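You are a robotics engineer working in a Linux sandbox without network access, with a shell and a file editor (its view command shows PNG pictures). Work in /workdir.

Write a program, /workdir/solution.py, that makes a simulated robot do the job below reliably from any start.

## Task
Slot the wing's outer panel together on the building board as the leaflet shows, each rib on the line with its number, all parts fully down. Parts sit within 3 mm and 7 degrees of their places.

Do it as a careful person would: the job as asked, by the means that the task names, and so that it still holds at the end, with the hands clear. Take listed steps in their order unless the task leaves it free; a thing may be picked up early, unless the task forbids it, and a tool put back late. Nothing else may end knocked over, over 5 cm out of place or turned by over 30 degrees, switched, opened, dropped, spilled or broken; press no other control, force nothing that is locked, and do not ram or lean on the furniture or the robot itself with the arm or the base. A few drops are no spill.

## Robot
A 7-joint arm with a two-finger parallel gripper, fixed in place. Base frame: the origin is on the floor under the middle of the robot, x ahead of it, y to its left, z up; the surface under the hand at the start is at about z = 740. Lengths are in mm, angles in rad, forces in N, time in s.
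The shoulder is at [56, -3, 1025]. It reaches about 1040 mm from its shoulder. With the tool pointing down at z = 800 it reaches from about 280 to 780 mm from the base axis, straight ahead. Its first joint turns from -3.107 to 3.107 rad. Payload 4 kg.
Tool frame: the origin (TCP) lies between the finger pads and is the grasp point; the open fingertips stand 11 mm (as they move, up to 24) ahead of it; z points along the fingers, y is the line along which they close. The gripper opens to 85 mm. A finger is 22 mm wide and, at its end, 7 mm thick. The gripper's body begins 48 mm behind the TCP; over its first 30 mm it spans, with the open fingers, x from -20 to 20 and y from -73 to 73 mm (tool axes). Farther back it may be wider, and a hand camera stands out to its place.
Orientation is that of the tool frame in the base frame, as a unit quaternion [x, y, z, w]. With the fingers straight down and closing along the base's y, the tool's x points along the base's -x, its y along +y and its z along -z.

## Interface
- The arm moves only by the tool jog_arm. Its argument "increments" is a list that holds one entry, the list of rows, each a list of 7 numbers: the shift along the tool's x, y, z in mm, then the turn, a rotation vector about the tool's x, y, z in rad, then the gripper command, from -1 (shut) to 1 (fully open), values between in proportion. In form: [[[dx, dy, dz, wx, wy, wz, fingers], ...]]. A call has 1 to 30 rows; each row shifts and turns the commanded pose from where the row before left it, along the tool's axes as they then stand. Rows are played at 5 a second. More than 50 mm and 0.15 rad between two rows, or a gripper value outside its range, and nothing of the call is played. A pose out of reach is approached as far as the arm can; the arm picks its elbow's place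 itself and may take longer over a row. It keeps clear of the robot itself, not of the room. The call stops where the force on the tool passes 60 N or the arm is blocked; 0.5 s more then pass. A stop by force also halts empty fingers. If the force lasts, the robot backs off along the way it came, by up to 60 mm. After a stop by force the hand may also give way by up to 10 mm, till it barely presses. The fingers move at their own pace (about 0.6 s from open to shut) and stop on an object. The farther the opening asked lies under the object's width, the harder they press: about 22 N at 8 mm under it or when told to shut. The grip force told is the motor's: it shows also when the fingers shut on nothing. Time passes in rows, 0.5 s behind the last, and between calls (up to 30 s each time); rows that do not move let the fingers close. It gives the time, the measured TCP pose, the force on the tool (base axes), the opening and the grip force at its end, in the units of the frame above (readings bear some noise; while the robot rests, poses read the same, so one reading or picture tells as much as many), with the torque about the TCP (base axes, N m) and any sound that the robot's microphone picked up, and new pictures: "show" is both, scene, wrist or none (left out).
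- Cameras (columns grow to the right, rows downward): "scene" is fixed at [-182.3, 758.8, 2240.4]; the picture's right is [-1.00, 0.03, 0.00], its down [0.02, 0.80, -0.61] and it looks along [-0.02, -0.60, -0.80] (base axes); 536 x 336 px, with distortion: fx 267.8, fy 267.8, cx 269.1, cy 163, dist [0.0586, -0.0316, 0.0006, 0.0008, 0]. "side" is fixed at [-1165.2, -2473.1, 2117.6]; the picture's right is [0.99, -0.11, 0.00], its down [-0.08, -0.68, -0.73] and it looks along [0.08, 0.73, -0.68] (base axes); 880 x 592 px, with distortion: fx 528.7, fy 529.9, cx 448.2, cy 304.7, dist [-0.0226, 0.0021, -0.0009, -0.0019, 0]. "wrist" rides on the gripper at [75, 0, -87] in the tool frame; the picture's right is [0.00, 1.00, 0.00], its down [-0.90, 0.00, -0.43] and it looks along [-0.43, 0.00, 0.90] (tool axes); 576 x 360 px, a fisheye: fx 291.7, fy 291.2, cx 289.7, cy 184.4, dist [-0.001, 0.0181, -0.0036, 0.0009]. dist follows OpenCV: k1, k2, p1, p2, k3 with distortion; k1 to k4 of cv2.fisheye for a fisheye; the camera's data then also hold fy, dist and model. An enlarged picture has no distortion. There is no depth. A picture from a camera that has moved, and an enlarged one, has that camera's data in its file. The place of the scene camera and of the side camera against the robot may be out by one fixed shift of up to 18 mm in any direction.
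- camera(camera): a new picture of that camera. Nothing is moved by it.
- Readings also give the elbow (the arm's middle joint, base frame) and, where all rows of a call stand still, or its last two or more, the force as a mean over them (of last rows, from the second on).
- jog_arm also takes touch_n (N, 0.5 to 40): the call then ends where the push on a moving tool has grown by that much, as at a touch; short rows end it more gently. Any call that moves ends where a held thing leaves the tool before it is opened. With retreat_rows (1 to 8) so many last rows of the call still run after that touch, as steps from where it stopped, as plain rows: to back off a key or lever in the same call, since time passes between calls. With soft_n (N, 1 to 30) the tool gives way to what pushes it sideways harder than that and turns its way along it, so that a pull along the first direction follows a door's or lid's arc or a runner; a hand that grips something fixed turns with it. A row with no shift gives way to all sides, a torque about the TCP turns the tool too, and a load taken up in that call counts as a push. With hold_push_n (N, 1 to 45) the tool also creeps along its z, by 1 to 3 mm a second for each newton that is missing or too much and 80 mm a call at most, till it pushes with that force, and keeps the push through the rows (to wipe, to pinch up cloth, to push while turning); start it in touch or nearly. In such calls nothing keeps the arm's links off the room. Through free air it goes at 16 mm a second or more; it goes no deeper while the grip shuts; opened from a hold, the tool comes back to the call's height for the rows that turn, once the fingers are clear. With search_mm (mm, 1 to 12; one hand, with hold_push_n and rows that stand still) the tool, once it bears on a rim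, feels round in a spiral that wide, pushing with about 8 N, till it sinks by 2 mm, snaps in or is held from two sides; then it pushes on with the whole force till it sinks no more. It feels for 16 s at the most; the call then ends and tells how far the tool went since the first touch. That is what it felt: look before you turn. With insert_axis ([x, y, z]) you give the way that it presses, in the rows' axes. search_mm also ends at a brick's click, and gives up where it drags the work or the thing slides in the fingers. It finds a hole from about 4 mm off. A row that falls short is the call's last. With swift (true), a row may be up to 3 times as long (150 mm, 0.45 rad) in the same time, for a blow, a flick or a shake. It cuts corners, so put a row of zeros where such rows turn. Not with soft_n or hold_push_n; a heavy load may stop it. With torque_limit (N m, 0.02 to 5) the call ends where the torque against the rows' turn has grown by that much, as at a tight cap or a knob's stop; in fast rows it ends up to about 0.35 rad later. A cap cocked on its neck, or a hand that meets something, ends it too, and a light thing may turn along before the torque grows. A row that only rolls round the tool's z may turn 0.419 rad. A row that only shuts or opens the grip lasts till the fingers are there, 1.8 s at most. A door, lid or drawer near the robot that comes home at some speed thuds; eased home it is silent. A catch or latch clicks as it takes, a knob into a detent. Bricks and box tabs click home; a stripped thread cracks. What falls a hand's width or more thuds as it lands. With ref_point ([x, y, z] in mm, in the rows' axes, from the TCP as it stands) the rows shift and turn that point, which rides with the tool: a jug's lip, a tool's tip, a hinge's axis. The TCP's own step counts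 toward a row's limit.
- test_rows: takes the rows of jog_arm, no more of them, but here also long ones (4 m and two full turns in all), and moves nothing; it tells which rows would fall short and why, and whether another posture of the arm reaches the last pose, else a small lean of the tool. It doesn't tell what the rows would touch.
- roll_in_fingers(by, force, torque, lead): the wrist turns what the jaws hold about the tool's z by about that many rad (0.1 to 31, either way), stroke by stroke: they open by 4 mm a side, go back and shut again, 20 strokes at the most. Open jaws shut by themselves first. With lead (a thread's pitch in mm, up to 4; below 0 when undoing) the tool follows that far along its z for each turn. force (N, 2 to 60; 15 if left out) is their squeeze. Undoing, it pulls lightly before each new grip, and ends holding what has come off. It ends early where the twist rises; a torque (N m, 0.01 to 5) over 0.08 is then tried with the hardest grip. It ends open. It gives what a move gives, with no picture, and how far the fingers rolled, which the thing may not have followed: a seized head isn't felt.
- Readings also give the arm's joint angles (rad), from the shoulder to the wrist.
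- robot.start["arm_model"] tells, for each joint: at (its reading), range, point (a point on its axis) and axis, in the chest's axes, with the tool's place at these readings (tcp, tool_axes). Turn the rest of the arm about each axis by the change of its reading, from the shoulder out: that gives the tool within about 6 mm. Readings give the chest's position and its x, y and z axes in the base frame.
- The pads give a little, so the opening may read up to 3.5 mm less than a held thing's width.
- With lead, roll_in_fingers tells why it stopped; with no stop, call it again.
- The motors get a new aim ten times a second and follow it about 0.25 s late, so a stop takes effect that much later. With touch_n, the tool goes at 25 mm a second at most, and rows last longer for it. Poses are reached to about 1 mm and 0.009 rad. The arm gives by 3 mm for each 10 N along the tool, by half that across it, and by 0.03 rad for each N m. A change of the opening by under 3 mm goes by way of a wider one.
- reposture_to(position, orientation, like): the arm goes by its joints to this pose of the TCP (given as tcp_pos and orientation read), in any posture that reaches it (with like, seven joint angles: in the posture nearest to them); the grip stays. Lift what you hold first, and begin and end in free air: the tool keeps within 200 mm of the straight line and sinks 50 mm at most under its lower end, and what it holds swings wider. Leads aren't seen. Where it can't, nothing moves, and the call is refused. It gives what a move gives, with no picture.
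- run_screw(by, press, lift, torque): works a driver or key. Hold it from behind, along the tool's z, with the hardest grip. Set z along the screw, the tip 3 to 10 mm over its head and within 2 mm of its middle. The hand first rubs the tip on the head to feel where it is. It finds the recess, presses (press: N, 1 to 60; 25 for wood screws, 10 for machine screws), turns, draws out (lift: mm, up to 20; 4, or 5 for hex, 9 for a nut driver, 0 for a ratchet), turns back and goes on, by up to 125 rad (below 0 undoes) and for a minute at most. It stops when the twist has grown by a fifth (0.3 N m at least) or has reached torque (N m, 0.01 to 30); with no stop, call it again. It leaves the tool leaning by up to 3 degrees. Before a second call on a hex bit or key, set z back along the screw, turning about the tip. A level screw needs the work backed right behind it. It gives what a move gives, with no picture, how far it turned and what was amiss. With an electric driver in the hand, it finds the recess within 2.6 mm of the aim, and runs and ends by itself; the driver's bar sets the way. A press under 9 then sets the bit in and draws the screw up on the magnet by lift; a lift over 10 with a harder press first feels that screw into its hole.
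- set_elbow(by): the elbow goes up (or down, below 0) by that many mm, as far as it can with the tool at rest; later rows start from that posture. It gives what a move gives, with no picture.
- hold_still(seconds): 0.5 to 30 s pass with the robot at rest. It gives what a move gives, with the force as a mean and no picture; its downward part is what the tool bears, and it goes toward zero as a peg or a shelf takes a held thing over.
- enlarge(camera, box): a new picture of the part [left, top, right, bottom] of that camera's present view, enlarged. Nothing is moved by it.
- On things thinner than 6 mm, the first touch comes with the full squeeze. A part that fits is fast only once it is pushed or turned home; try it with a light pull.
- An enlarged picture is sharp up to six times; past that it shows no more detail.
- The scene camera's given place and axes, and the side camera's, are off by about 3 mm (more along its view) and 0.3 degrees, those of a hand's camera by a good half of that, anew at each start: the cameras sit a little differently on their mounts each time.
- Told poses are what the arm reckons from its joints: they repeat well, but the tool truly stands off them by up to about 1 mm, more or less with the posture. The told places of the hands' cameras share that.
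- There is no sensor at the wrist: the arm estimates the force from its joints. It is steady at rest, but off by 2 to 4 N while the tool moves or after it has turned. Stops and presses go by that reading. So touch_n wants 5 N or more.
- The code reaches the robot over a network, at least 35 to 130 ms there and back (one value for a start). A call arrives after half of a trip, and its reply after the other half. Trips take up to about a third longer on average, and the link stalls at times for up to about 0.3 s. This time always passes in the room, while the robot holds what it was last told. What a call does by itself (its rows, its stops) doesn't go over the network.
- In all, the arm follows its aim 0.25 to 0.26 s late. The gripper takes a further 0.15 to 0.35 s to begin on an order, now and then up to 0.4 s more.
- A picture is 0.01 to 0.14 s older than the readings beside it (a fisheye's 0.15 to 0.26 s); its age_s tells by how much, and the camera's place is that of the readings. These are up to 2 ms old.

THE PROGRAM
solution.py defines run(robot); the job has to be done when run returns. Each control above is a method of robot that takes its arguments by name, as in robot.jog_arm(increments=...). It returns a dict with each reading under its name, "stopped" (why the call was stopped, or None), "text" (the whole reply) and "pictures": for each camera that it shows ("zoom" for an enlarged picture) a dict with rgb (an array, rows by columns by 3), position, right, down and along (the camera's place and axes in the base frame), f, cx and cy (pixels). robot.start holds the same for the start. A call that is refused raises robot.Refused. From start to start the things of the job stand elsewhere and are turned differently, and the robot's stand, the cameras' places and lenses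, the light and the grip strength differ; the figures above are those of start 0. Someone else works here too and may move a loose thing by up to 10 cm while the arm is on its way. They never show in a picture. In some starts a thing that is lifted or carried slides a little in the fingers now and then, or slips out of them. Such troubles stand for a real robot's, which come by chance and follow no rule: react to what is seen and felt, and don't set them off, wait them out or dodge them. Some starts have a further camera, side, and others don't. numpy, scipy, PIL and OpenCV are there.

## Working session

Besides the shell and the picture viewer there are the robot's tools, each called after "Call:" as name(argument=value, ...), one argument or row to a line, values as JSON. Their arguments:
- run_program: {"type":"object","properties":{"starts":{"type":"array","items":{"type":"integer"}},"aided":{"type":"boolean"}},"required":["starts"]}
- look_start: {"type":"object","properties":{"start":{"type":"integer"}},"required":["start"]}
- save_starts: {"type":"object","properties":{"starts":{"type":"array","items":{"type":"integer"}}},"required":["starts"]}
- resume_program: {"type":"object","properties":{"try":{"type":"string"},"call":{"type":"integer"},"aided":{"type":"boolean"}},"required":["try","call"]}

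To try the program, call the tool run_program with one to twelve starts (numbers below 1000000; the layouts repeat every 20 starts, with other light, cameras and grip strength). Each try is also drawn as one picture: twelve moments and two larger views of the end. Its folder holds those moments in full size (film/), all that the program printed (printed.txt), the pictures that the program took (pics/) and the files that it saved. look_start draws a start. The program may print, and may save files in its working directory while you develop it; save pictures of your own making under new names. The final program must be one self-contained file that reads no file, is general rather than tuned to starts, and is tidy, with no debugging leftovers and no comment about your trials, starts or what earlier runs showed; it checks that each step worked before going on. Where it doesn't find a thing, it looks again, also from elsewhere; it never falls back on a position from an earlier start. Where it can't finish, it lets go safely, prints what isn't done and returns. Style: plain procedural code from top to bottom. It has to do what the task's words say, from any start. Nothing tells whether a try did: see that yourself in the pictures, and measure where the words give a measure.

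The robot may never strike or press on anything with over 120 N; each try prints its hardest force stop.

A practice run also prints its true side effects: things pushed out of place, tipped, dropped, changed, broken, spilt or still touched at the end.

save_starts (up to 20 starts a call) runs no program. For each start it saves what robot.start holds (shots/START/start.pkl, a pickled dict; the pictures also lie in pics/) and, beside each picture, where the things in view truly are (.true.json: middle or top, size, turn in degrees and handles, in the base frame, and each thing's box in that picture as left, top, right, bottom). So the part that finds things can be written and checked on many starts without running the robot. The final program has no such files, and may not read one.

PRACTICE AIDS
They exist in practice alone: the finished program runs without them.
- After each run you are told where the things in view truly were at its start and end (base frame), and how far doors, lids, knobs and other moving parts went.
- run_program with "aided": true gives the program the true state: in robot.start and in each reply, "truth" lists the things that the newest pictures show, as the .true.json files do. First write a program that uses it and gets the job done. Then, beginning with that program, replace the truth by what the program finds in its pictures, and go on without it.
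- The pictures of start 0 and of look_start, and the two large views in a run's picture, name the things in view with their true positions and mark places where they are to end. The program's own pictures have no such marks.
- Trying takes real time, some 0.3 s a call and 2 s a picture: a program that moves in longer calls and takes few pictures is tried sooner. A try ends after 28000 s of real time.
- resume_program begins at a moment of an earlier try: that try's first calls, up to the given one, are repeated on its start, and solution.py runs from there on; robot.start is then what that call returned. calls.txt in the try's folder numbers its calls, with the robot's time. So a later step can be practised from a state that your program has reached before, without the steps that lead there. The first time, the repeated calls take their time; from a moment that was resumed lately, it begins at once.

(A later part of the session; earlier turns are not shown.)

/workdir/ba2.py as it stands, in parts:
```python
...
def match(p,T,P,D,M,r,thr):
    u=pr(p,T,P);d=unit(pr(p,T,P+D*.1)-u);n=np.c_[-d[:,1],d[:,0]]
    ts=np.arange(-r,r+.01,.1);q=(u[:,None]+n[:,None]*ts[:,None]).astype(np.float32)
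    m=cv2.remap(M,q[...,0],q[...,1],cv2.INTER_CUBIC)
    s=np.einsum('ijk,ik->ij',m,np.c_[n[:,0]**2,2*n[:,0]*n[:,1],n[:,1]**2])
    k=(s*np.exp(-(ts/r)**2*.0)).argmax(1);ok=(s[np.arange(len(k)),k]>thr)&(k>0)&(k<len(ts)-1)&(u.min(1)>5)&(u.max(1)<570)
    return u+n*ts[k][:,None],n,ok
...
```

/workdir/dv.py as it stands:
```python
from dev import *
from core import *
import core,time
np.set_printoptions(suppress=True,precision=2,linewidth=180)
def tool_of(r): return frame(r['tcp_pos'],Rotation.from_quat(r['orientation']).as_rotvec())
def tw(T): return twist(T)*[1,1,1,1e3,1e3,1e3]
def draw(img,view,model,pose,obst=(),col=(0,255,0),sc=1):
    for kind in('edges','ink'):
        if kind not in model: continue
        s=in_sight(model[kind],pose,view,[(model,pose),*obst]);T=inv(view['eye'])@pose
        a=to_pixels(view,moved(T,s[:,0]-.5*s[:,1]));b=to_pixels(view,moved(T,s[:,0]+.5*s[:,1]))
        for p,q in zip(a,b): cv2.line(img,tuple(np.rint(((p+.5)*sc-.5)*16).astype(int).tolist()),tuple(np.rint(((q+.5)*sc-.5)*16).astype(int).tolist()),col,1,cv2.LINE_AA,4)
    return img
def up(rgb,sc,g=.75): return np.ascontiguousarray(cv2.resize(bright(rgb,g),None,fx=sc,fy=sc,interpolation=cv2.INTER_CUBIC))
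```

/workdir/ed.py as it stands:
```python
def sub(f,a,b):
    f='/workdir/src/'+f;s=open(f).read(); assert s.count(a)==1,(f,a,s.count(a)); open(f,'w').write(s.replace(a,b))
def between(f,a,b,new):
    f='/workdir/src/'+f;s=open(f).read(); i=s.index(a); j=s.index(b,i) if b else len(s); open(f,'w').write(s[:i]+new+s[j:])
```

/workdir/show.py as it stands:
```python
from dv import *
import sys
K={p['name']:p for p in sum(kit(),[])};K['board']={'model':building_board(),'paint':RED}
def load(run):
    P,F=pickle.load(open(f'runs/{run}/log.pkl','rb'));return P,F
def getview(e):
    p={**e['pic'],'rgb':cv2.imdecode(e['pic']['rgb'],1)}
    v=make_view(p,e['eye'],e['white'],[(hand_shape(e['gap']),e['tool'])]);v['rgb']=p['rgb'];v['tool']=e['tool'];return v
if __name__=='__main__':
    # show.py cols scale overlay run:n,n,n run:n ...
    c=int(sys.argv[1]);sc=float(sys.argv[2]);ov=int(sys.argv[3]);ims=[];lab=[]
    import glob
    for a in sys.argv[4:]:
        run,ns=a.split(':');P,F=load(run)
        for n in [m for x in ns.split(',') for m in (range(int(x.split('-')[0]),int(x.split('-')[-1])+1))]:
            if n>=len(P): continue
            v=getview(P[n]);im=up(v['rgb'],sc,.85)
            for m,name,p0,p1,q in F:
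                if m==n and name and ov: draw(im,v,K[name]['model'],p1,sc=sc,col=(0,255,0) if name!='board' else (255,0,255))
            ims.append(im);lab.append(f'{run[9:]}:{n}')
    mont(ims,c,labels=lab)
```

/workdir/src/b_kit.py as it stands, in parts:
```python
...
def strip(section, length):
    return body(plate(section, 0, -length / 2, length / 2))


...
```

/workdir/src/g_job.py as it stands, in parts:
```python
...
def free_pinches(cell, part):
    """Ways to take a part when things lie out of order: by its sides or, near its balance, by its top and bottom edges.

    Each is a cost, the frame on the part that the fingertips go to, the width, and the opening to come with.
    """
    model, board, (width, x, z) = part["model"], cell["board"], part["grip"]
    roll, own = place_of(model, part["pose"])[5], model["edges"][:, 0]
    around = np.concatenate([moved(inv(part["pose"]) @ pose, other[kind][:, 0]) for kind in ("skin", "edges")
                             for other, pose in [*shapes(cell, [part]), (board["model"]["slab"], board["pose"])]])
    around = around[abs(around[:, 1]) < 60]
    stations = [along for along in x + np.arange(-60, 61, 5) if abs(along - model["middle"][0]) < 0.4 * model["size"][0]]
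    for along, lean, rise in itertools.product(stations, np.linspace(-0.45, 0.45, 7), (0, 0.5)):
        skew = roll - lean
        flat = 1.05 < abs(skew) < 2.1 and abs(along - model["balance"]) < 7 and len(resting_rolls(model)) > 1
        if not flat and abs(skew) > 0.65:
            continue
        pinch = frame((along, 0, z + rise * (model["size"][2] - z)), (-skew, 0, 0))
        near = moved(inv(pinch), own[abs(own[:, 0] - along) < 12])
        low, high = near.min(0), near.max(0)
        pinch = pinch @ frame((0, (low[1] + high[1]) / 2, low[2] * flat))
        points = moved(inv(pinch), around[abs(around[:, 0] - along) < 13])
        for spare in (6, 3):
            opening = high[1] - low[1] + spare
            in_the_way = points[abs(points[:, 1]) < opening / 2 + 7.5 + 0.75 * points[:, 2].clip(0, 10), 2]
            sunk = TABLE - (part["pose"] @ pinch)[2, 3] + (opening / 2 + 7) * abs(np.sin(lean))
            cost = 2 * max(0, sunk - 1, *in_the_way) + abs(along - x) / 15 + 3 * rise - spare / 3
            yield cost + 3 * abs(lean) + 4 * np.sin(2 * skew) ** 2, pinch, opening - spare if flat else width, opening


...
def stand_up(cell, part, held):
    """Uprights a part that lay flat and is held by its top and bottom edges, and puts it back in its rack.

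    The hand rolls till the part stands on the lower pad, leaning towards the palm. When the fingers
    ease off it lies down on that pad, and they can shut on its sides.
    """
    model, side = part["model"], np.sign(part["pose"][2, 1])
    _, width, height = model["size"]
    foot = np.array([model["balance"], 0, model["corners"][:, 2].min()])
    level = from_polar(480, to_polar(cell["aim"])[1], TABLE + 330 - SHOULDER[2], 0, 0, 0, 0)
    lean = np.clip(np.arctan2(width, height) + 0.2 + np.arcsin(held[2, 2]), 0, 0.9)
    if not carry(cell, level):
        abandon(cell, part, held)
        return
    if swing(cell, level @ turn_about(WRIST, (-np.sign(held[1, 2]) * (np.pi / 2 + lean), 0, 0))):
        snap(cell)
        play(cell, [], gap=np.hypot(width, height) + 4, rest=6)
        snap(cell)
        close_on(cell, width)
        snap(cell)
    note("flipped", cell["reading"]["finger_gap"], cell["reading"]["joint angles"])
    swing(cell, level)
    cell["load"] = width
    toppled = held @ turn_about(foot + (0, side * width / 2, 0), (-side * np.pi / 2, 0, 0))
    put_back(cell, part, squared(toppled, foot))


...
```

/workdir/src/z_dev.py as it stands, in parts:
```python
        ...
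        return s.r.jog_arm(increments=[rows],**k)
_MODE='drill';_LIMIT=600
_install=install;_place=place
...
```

Call:
run_program(
  starts=[1,2,3,4,5,6],
  aided=true,
)

```text
start 1: the program ran to its end; ended at 601 s after 248 calls; force stops 0; side effects: wp rib7 is still touched; picture: runs/014_start1/film.png
truly, at the start (base frame, mm): main spar middle [232.0, 386.0, 761.0], turned -43.0 degrees; thin spar cap middle [247.0, 402.0, 754.0], turned -43.0 degrees; leading edge middle [263.0, 419.0, 758.0], turned -43.0 degrees; rear spar middle [279.0, 436.0, 758.0], turned -43.0 degrees; trailing edge middle [298.0, 457.0, 757.0], turned -43.0 degrees; top spar middle [317.0, 476.0, 755.0], turned -43.0 degrees; wing rib middle [622.0, 384.0, 761.0], turned -53.0 degrees; wing rib middle [636.0, 359.0, 761.0], turned -53.0 degrees; wing rib middle [659.0, 342.0, 761.0], turned -53.0 degrees; wing rib middle [672.0, 316.0, 761.0], turned -53.0 degrees; wing rib middle [685.0, 291.0, 761.0], turned -53.0 degrees; wing rib middle [708.0, 274.0, 761.0], turned -53.0 degrees; wing rib middle [722.0, 249.0, 761.0], turned -53.0 degrees; wing rib middle [743.0, 230.0, 761.0], turned -53.0 degrees; wing rib middle [754.0, 203.0, 761.0], turned -53.0 degrees; wing rib middle [774.0, 183.0, 761.0], turned -53.0 degrees
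truly, at the end (base frame, mm): main spar middle [232.0, 386.0, 761.0], turned -43.0 degrees; thin spar cap middle [247.0, 402.0, 754.0], turned -43.0 degrees; leading edge middle [263.0, 419.0, 758.0], turned -43.0 degrees; rear spar middle [278.0, 439.0, 758.0], turned 137.0 degrees; trailing edge middle [299.0, 457.0, 757.0], turned -43.0 degrees; top spar middle [317.0, 477.0, 755.0], turned -43.0 degrees; wing rib middle [621.0, 385.0, 761.0], turned -53.0 degrees; wing rib middle [634.0, 362.0, 761.0], turned -53.0 degrees; wing rib middle [658.0, 342.0, 761.0], turned -53.0 degrees; wing rib middle [671.0, 317.0, 761.0], turned -53.0 degrees; wing rib middle [684.0, 292.0, 761.0], turned -53.0 degrees; wing rib middle [707.0, 274.0, 761.0], turned -53.0 degrees; wing rib middle [722.0, 250.0, 794.0], turned -53.0 degrees; wing rib middle [742.0, 231.0, 761.0], turned -53.0 degrees; wing rib middle [643.0, 363.0, 767.0], turned -49.0 degrees; wing rib middle [774.0, 184.0, 761.0], turned -53.0 degrees

start 2: the program ran to its end; ended at 601 s after 248 calls; force stops 0; side effects: wp rib8 is still touched; picture: runs/014_start2/film.png
truly, at the start (base frame, mm): main spar middle [289.0, 195.0, 761.0], turned -91.0 degrees; thin spar cap middle [311.0, 195.0, 754.0], turned -91.0 degrees; leading edge middle [334.0, 195.0, 758.0], turned -91.0 degrees; rear spar middle [358.0, 194.0, 758.0], turned -91.0 degrees; trailing edge middle [386.0, 193.0, 757.0], turned -91.0 degrees; top spar middle [413.0, 193.0, 755.0], turned -91.0 degrees; wing rib middle [507.0, -104.0, 761.0], turned -80.0 degrees; wing rib middle [507.0, -133.0, 761.0], turned -80.0 degrees; wing rib middle [520.0, -159.0, 761.0], turned -80.0 degrees; wing rib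 middle [519.0, -187.0, 761.0], turned -80.0 degrees; wing rib middle [519.0, -216.0, 761.0], turned -80.0 degrees; wing rib middle [531.0, -242.0, 761.0], turned -80.0 degrees; wing rib middle [532.0, -270.0, 761.0], turned -80.0 degrees; wing rib middle [542.0, -297.0, 761.0], turned -80.0 degrees; wing rib middle [539.0, -326.0, 761.0], turned -80.0 degrees; wing rib middle [548.0, -353.0, 761.0], turned -80.0 degrees
truly, at the end (base frame, mm): main spar middle [289.0, 195.0, 761.0], turned -91.0 degrees; thin spar cap middle [311.0, 195.0, 754.0], turned -91.0 degrees; leading edge middle [334.0, 195.0, 758.0], turned -91.0 degrees; rear spar middle [434.0, 196.0, 746.0], turned -90.0 degrees; trailing edge middle [386.0, 193.0, 757.0], turned -91.0 degrees; top spar middle [413.0, 193.0, 755.0], turned -91.0 degrees; wing rib middle [507.0, -104.0, 761.0], turned -81.0 degrees; wing rib middle [508.0, -132.0, 771.0], turned -81.0 degrees; wing rib middle [579.0, -5.0, 756.0], turned 83.0 degrees; wing rib middle [519.0, -187.0, 761.0], turned -81.0 degrees; wing rib middle [519.0, -216.0, 761.0], turned -80.0 degrees; wing rib middle [588.0, -73.0, 744.0], turned 77.0 degrees; wing rib middle [531.0, -270.0, 761.0], turned -81.0 degrees; wing rib middle [541.0, -297.0, 761.0], turned -81.0 degrees; wing rib middle [538.0, -326.0, 761.0], turned -81.0 degrees; wing rib middle [547.0, -353.0, 761.0], turned -81.0 degrees

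start 3: the program ran to its end; ended at 601 s after 286 calls; force stops 0; side effects: none; picture: runs/014_start3/film.png
truly, at the start (base frame, mm): main spar middle [43.0, 438.0, 761.0], turned -43.0 degrees; thin spar cap middle [58.0, 454.0, 754.0], turned -43.0 degrees; leading edge middle [74.0, 471.0, 758.0], turned -43.0 degrees; rear spar middle [90.0, 489.0, 758.0], turned -43.0 degrees; trailing edge middle [109.0, 509.0, 757.0], turned -43.0 degrees; top spar middle [127.0, 529.0, 755.0], turned -43.0 degrees; wing rib middle [405.0, 455.0, 761.0], turned -55.0 degrees; wing rib middle [418.0, 429.0, 761.0], turned -55.0 degrees; wing rib middle [440.0, 411.0, 761.0], turned -55.0 degrees; wing rib middle [452.0, 385.0, 761.0], turned -55.0 degrees; wing rib middle [464.0, 359.0, 761.0], turned -55.0 degrees; wing rib middle [486.0, 341.0, 761.0], turned -55.0 degrees; wing rib middle [499.0, 315.0, 761.0], turned -55.0 degrees; wing rib middle [520.0, 296.0, 761.0], turned -55.0 degrees; wing rib middle [529.0, 268.0, 761.0], turned -55.0 degrees; wing rib middle [549.0, 248.0, 761.0], turned -55.0 degrees
truly, at the end (base frame, mm): main spar middle [45.0, 440.0, 761.0], turned -43.0 degrees; thin spar cap middle [60.0, 457.0, 754.0], turned -43.0 degrees; leading edge middle [74.0, 472.0, 760.0], turned -43.0 degrees; rear spar middle [92.0, 491.0, 758.0], turned -43.0 degrees; trailing edge middle [111.0, 512.0, 757.0], turned -43.0 degrees; top spar middle [129.0, 531.0, 755.0], turned -43.0 degrees; wing rib middle [405.0, 456.0, 761.0], turned -54.0 degrees; wing rib middle [418.0, 431.0, 761.0], turned -54.0 degrees; wing rib middle [439.0, 412.0, 761.0], turned -54.0 degrees; wing rib middle [452.0, 387.0, 761.0], turned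 -54.0 degrees; wing rib middle [465.0, 361.0, 761.0], turned -54.0 degrees; wing rib middle [487.0, 343.0, 761.0], turned -54.0 degrees; wing rib middle [501.0, 316.0, 761.0], turned -54.0 degrees; wing rib middle [521.0, 298.0, 761.0], turned -54.0 degrees; wing rib middle [506.0, 338.0, 759.0], turned -45.0 degrees; wing rib middle [551.0, 251.0, 761.0], turned -54.0 degrees

start 4: the program ran to its end; ended at 601 s after 294 calls; force stops 0; side effects: none; picture: runs/014_start4/film.png
truly, at the start (base frame, mm): main spar middle [169.0, 326.0, 761.0], turned -45.0 degrees; thin spar cap middle [185.0, 341.0, 754.0], turned -45.0 degrees; leading edge middle [201.0, 357.0, 758.0], turned -45.0 degrees; rear spar middle [218.0, 375.0, 758.0], turned -45.0 degrees; trailing edge middle [237.0, 394.0, 757.0], turned -45.0 degrees; top spar middle [257.0, 414.0, 755.0], turned -45.0 degrees; wing rib middle [511.0, 299.0, 761.0], turned -43.0 degrees; wing rib middle [528.0, 277.0, 761.0], turned -43.0 degrees; wing rib middle [554.0, 263.0, 761.0], turned -43.0 degrees; wing rib middle [571.0, 240.0, 761.0], turned -43.0 degrees; wing rib middle [589.0, 218.0, 761.0], turned -43.0 degrees; wing rib middle [614.0, 205.0, 761.0], turned -43.0 degrees; wing rib middle [632.0, 183.0, 761.0], turned -43.0 degrees; wing rib middle [656.0, 168.0, 761.0], turned -43.0 degrees; wing rib middle [672.0, 143.0, 761.0], turned -43.0 degrees; wing rib middle [695.0, 127.0, 761.0], turned -43.0 degrees
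truly, at the end (base frame, mm): main spar middle [256.0, 434.0, 749.0], turned -45.0 degrees; thin spar cap middle [184.0, 341.0, 754.0], turned -45.0 degrees; leading edge middle [201.0, 357.0, 758.0], turned -45.0 degrees; rear spar middle [278.0, 454.0, 760.0], turned -43.0 degrees; trailing edge middle [237.0, 394.0, 757.0], turned -45.0 degrees; top spar middle [256.0, 413.0, 755.0], turned -45.0 degrees; wing rib middle [510.0, 300.0, 761.0], turned -43.0 degrees; wing rib middle [528.0, 278.0, 761.0], turned -43.0 degrees; wing rib middle [553.0, 264.0, 761.0], turned -43.0 degrees; wing rib middle [570.0, 242.0, 761.0], turned -43.0 degrees; wing rib middle [586.0, 220.0, 761.0], turned -43.0 degrees; wing rib middle [614.0, 205.0, 761.0], turned -43.0 degrees; wing rib middle [631.0, 184.0, 761.0], turned -43.0 degrees; wing rib middle [655.0, 169.0, 761.0], turned -43.0 degrees; wing rib middle [671.0, 144.0, 761.0], turned -43.0 degrees; wing rib middle [636.0, 267.0, 759.0], turned -13.0 degrees

start 5: the program ran to its end; ended at 606 s after 272 calls; force stops 0; side effects: none; picture: runs/014_start5/film.png
truly, at the start (base frame, mm): main spar middle [112.0, 435.0, 761.0], turned -45.0 degrees; thin spar cap middle [128.0, 450.0, 754.0], turned -45.0 degrees; leading edge middle [144.0, 466.0, 758.0], turned -45.0 degrees; rear spar middle [161.0, 483.0, 758.0], turned -45.0 degrees; trailing edge middle [181.0, 503.0, 757.0], turned -45.0 degrees; top spar middle [200.0, 522.0, 755.0], turned -45.0 degrees; wing rib middle [500.0, 458.0, 761.0], turned -59.0 degrees; wing rib middle [511.0, 431.0, 761.0], turned -59.0 degrees; wing rib middle [532.0, 411.0, 761.0], turned -59.0 degrees; wing rib middle [542.0, 385.0, 761.0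], turned -59.0 degrees; wing rib middle [552.0, 358.0, 761.0], turned -59.0 degrees; wing rib middle [574.0, 338.0, 761.0], turned -59.0 degrees; wing rib middle [584.0, 312.0, 761.0], turned -59.0 degrees; wing rib middle [603.0, 291.0, 761.0], turned -59.0 degrees; wing rib middle [611.0, 263.0, 761.0], turned -59.0 degrees; wing rib middle [630.0, 241.0, 761.0], turned -59.0 degrees
truly, at the end (base frame, mm): main spar middle [112.0, 435.0, 761.0], turned -45.0 degrees; thin spar cap middle [127.0, 450.0, 754.0], turned -45.0 degrees; leading edge middle [144.0, 466.0, 758.0], turned -45.0 degrees; rear spar middle [161.0, 483.0, 758.0], turned -45.0 degrees; trailing edge middle [181.0, 503.0, 757.0], turned -45.0 degrees; top spar middle [200.0, 522.0, 755.0], turned -45.0 degrees; wing rib middle [500.0, 461.0, 761.0], turned -58.0 degrees; wing rib middle [510.0, 437.0, 761.0], turned -58.0 degrees; wing rib middle [533.0, 415.0, 761.0], turned -58.0 degrees; wing rib middle [543.0, 389.0, 761.0], turned -58.0 degrees; wing rib middle [553.0, 365.0, 761.0], turned -58.0 degrees; wing rib middle [565.0, 351.0, 755.0], turned 131.0 degrees; wing rib middle [586.0, 317.0, 761.0], turned -58.0 degrees; wing rib middle [604.0, 298.0, 761.0], turned -58.0 degrees; wing rib middle [510.0, 419.0, 760.0], turned -58.0 degrees; wing rib middle [632.0, 246.0, 761.0], turned -58.0 degrees

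start 6: the program ran to its end; ended at 601 s after 273 calls; force stops 0; side effects: none; picture: runs/014_start6/film.png
truly, at the start (base frame, mm): main spar middle [77.0, 412.0, 761.0], turned -44.0 degrees; thin spar cap middle [92.0, 428.0, 754.0], turned -44.0 degrees; leading edge middle [108.0, 444.0, 758.0], turned -44.0 degrees; rear spar middle [125.0, 462.0, 758.0], turned -44.0 degrees; trailing edge middle [144.0, 482.0, 757.0], turned -44.0 degrees; top spar middle [163.0, 501.0, 755.0], turned -44.0 degrees; wing rib middle [459.0, 427.0, 761.0], turned -49.0 degrees; wing rib middle [474.0, 403.0, 761.0], turned -49.0 degrees; wing rib middle [498.0, 387.0, 761.0], turned -49.0 degrees; wing rib middle [512.0, 362.0, 761.0], turned -49.0 degrees; wing rib middle [527.0, 338.0, 761.0], turned -49.0 degrees; wing rib middle [551.0, 321.0, 761.0], turned -49.0 degrees; wing rib middle [566.0, 297.0, 761.0], turned -49.0 degrees; wing rib middle [588.0, 280.0, 761.0], turned -49.0 degrees; wing rib middle [601.0, 253.0, 761.0], turned -49.0 degrees; wing rib middle [622.0, 235.0, 761.0], turned -49.0 degrees
truly, at the end (base frame, mm): main spar middle [77.0, 412.0, 761.0], turned -44.0 degrees; thin spar cap middle [92.0, 428.0, 754.0], turned -44.0 degrees; leading edge middle [108.0, 444.0, 758.0], turned -44.0 degrees; rear spar middle [125.0, 462.0, 758.0], turned -44.0 degrees; trailing edge middle [144.0, 482.0, 757.0], turned -44.0 degrees; top spar middle [163.0, 501.0, 755.0], turned -44.0 degrees; wing rib middle [459.0, 427.0, 761.0], turned -49.0 degrees; wing rib middle [473.0, 404.0, 761.0], turned -49.0 degrees; wing rib middle [499.0, 385.0, 761.0], turned -49.0 degrees; wing rib middle [512.0, 362.0, 761.0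], turned -49.0 degrees; wing rib middle [527.0, 337.0, 761.0], turned -49.0 degrees; wing rib middle [550.0, 323.0, 761.0], turned -49.0 degrees; wing rib middle [490.0, 399.0, 759.0], turned -49.0 degrees; wing rib middle [588.0, 279.0, 761.0], turned -49.0 degrees; wing rib middle [554.0, 322.0, 768.0], turned -48.0 degrees; wing rib middle [622.0, 235.0, 761.0], turned -49.0 degrees
```

```bash
cd /workdir; cat > dr.py <<'EOF'
import re,sys,glob
def nums(s): return [float(x) for x in s.split()]
for d in sorted(glob.glob(f'runs/{sys.argv[1]}*'),key=lambda x:int(x.split('start')[1])):
    o=[];print('==',d[5:]);tr=False
    for l in open(d+'/notes.txt'):
        m=re.match(r'\[(\d+)\] (\w+) ?(.*)',l)
        if not m: continue
        n,k,r=m.groups();B=re.findall(r'\[([^\[\]]*)\]',r)
        if k=='see':
            if tr: print('  ',' '.join(o))
            o=[f'[{n}]'+r.split('[')[0].strip()+':'];tr=False
        if k=='DROP': o.append('DROP');tr=True
        if k=='study':
            tr=True
            if max(nums(B[0]))<35:o.append(f'[{n}]none')
        if k=='studied': v=nums(B[0]);o.append(f'[{n}]S(z{v[2]:.0f} p{v[4]:.0f} r{v[5]:.0f} a{r.split()[-2]})')
        if k=='hunt': o.append('hunt'+r.split()[-1])
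        if k=='grasp' and tr: v=nums(B[1]);o.append(f'G(short{-nums(B[0])[2]:.1f} c{r.split("]")[1].split()[0]} x{v[0]:.0f} z{v[2]:.0f} sk{v[3]})')
        if k in('missed','flipped'): o.append(f'[{n}]'+k+r.split()[0]);tr=True
        if k=='no': o.append('nofree');tr=True
        if k=='put': o.append('put'+r.split()[-1])
        if k=='seated' and (tr or abs(float(r.split()[-1]))>1.8): o.append('seat'+r.split()[-1]);tr=True
        if k=='RESULT': o.append('=> '+re.sub(r'\s+',' ',r));tr=True
        if k=='EVENT' and 'left' in r: o.append(f'[{n}]LEFT');tr=True
        if k in('Traceback','refused','limit'): o.append(k);tr=True
    if tr: print('  ',' '.join(o))
EOF
python3 dr.py 014
```

```text
== 014_start1
   [15]rib 8: DROP [19]S(z770 p-0 r0 a0.76) G(short-0.1 c-2.0 x25 z8 sk-0.0) put-0.13 => rib 8 back 1 [ 0.8 0.2 0.1 -0. -0. 0. ]
   [21]brace: DROP [25]none hunt0.67 [29]S(z753 p-10 r71 a0.92) nofree nofree nofree => brace failed
   [33]rib 9: DROP [37]none hunt0.34 [41]none hunt0.32 [44]none hunt0.25 [51]none hunt0.23 [54]none hunt0.52 [61]none hunt0.39 [64]none => rib 9 not found
   [65]rear spar: DROP [69]none hunt0.67 [73]S(z762 p0 r18 a0.6) G(short0.0 c-1.17 x0 z3 sk-0.2) put-0.07 => rear spar back 1 [-0.8 1.1 0.1 0. 0. 0. ]
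   [75]rib 7: DROP [79]none hunt0.65 [83]S(z755 p0 r0 a0.82) G(short0.3 c2.83 x75 z18 sk-0.0) limit
== 014_start2
   [15]rib 3: DROP [19]none hunt1.0 [23]S(z744 p2 r-100 a0.84) nofree nofree nofree => rib 3 failed
   [27]rear spar: DROP [31]none hunt0.82 [35]S(z746 p-0 r-0 a0.75) nofree nofree nofree => rear spar failed
   [39]rib 1: DROP [43]none hunt0.67 [47]S(z756 p0 r-90 a0.76) nofree nofree nofree => rib 1 failed
   [51]servo: DROP [55]none hunt0.66 [59]S(z745 p-0 r90 a0.59) G(short0.0 c-2.0 x0 z16 sk-1.6) [59]missed20.0 [63]S(z776 p-11 r-23 a0.18) hunt0.67 [67]S(z746 p1 r91 a0.6) G(short-0.6 c-2.0 x0 z16 sk-1.6) [70]flipped11.6 put-0.37 [74]S(z755 p1 r-0 a0.76) => servo back 2 [-9.8 2. -0.6 -0. 0. 0.2]
   [75]rib 8: DROP [79]none hunt0.59 [83]S(z769 p-0 r-0 a0.87) G(short0.4 c-2.0 x25 z8 sk0.0) limit
== 014_start3
   [15]rib 1: DROP [19]S(z763 p-3 r-107 a0.75) G(short0.0 c3.13 x35 z14 sk1.6) [19]missed19.1 [23]S(z763 p-2 r-109 a0.8) G(short0.5 c3.34 x35 z14 sk1.6) [26]flipped2.9 put3.55 => rib 1 back 2 [-0.1 0.9 -0.4 0. -0. 0. ]
   [28]rear spar: DROP [32]none hunt0.51 [36]S(z764 p-1 r70 a0.79) G(short-0.6 c-1.05 x0 z6 sk-1.5) [39]flipped0.0 [43]S(z767 p-3 r88 a0.78) G(short-0.0 c-1.97 x0 z6 sk-1.5) [46]flipped1.2 [50]S(z771 p-3 r-1 a0.71) G(short-1.5 c-2.0 x0 z2 sk0.0) put0.06 => rear spar back 3 [ 0. 2.5 -0. -0. -0. 0. ]
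   [52]rib 8: DROP [56]S(z769 p-0 r0 a0.82) G(short-0.6 c-2.0 x25 z8 sk-0.0) put-0.67 => rib 8 back 1 [-0.2 0.7 0.1 0. 0. 0. ]
   [58]servo tray: DROP [62]S(z751 p-1 r20 a0.76) G(short0.2 c3.65 x20 z-3 sk-0.5) [62]missed28.1 G(short0.6 c3.24 x10 z-2 sk-0.6) [63]missed32.5 [67]S(z752 p-0 r20 a0.72) nofree => servo tray failed
   [69]rib 9: DROP limit
== 014_start4
   [15]rib 5: DROP [19]S(z759 p10 r-64 a0.87) nofree nofree nofree => rib 5 failed
   [23]main spar: DROP [27]none hunt0.8 [31]S(z748 p-0 r20 a0.74) nofree nofree nofree => main spar failed
   [35]rib 1: DROP [39]none hunt0.48 [43]S(z769 p-0 r0 a0.83) G(short-0.1 c-2.0 x25 z8 sk-0.0) put-0.49 => rib 1 back 1 [-0.1 -1. -0.2 -0. -0. -0. ]
   [45]servo tray: DROP [49]S(z756 p-0 r0 a0.85) => servo tray back 0 [ 2.9 -2.9 0. 0. -0. 0. ]
   [50]rib 4: DROP [54]S(z756 p-1 r-90 a0.73) G(short-0.5 c-1.84 x25 z14 sk1.6) [57]flipped2.8 put-0.65 [61]S(z760 p0 r-0 a0.85) => rib 4 back 1 [ 0.6 2.9 -0.2 0. 0. -0. ]
   [62]servo: DROP [66]S(z770 p5 r4 a0.49) hunt0.76 [70]S(z770 p0 r0 a0.74) G(short-0.3 c-2.0 x0 z18 sk-0.0) put-1.0 => servo back 1 [ 0.8 -1.5 -1. -0. 0. 0. ]
   [72]rib 8: DROP [76]S(z770 p0 r3 a0.67) G(short-0.7 c-1.96 x25 z8 sk-0.1) put0.21 => rib 8 back 1 [ 0.5 -0.5 0.2 -0. 0. -0. ]
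   [78]rear spar: DROP limit
== 014_start5
   [15]rib 9: DROP [19]none hunt0.5 [23]none hunt0.33 [26]none hunt0.28 [33]S(z784 p6 r14 a0.35) hunt0.31 [36]none hunt0.41 [43]none hunt0.29 [46]none => rib 9 not found
   [47]main spar: DROP [51]none hunt0.81 [55]S(z764 p-0 r-18 a0.65) G(short-0.5 c-1.11 x0 z3 sk0.2) put0.05 => main spar back 1 [ 0.4 0. -0. -0. 0. 0. ]
   [57]rib 3: DROP [61]S(z754 p2 r-50 a0.88) G(short2.0 c6.21 x85 z8 sk0.6) put7.37 [65]S(z768 p-0 r-0 a0.91) G(short-0.3 c-2.0 x25 z8 sk0.0) put7.63 [69]S(z755 p0 r-90 a0.8) nofree => rib 3 failed
   [71]brace: DROP [75]S(z747 p0 r10 a0.44) limit
== 014_start6
   [15]rib 7: DROP [19]none hunt0.57 [23]S(z766 p-0 r-44 a0.76) G(short0.1 c5.36 x70 z18 sk0.3) [23]missed0.0 [27]S(z759 p-0 r-73 a0.83) nofree nofree => rib 7 failed
   [30]brace: DROP [34]S(z748 p0 r7 a0.37) hunt0.75 [38]S(z747 p-0 r-0 a0.9) G(short-0.3 c-2.0 x-20 z7 sk0.0) put-0.62 [42]S(z752 p0 r-0 a0.92) G(short-0.1 c-2.0 x-20 z7 sk0.0) put6.06 [46]S(z759 p0 r-0 a0.93) G(short-0.1 c-2.0 x-20 z7 sk0.0) put6.12 [50]S(z759 p0 r-0 a0.87) => brace failed
   [51]rib 9: DROP [55]none hunt0.48 [59]none hunt0.31 [62]none hunt0.19 [69]none hunt0.21 [72]none hunt0.31 limit
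```

```bash
cd /workdir && python3 show.py 4 0.5 0 014_start1:29,38 014_start2:23,35,47,59 014_start3:19,38,39,62 014_start4:19,31 014_start5:20,69 014_start6:27,56
```

```text
(no output)
```

View /workdir/pics/a.png

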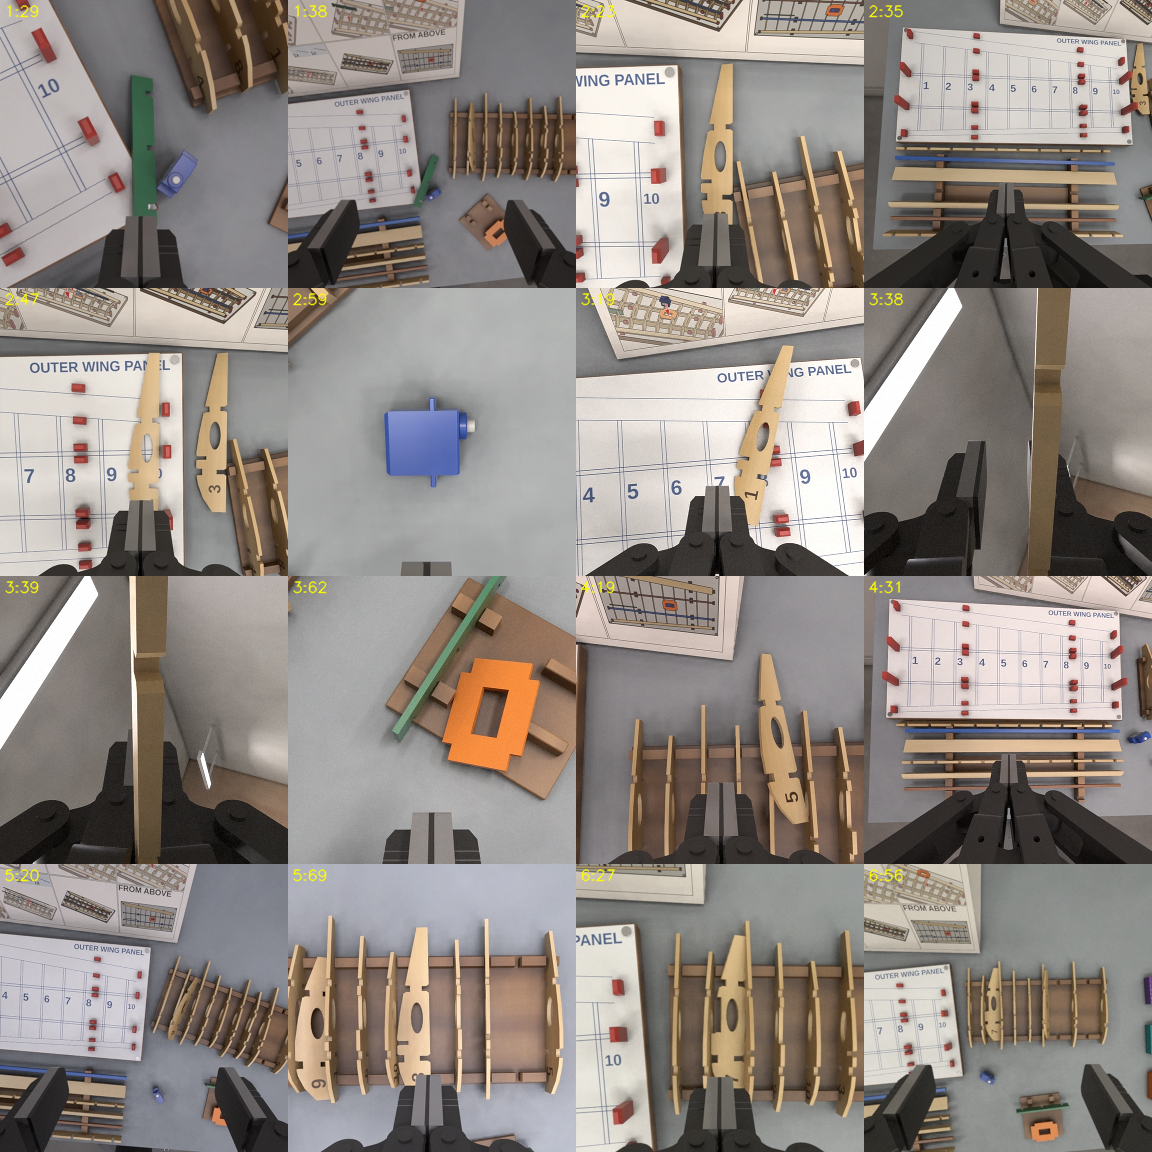

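```bash
cd /workdir && python3 - <<'EOF'
from ed import *
sub('g_job.py','np.arctan2(width, height) + 0.2 +','np.arctan2(width, height) + 0.12 +')
sub('g_job.py','''    stations = [along for along in x + np.arange(-60, 61, 5) if abs(along - model["middle"][0]) < 0.4 * model["size"][0]]
''','''    stations = x + np.arange(-60, 61, 5)
    stations = stations[abs(stations - model["middle"][0]) < max(1, model["size"][0] / 2 - 18)]
''')
sub('z_dev.py',"_MODE='drill';_LIMIT=600","_MODE='job';_LIMIT=1300")
EOF
./build.sh
```

```text
(no output)
```

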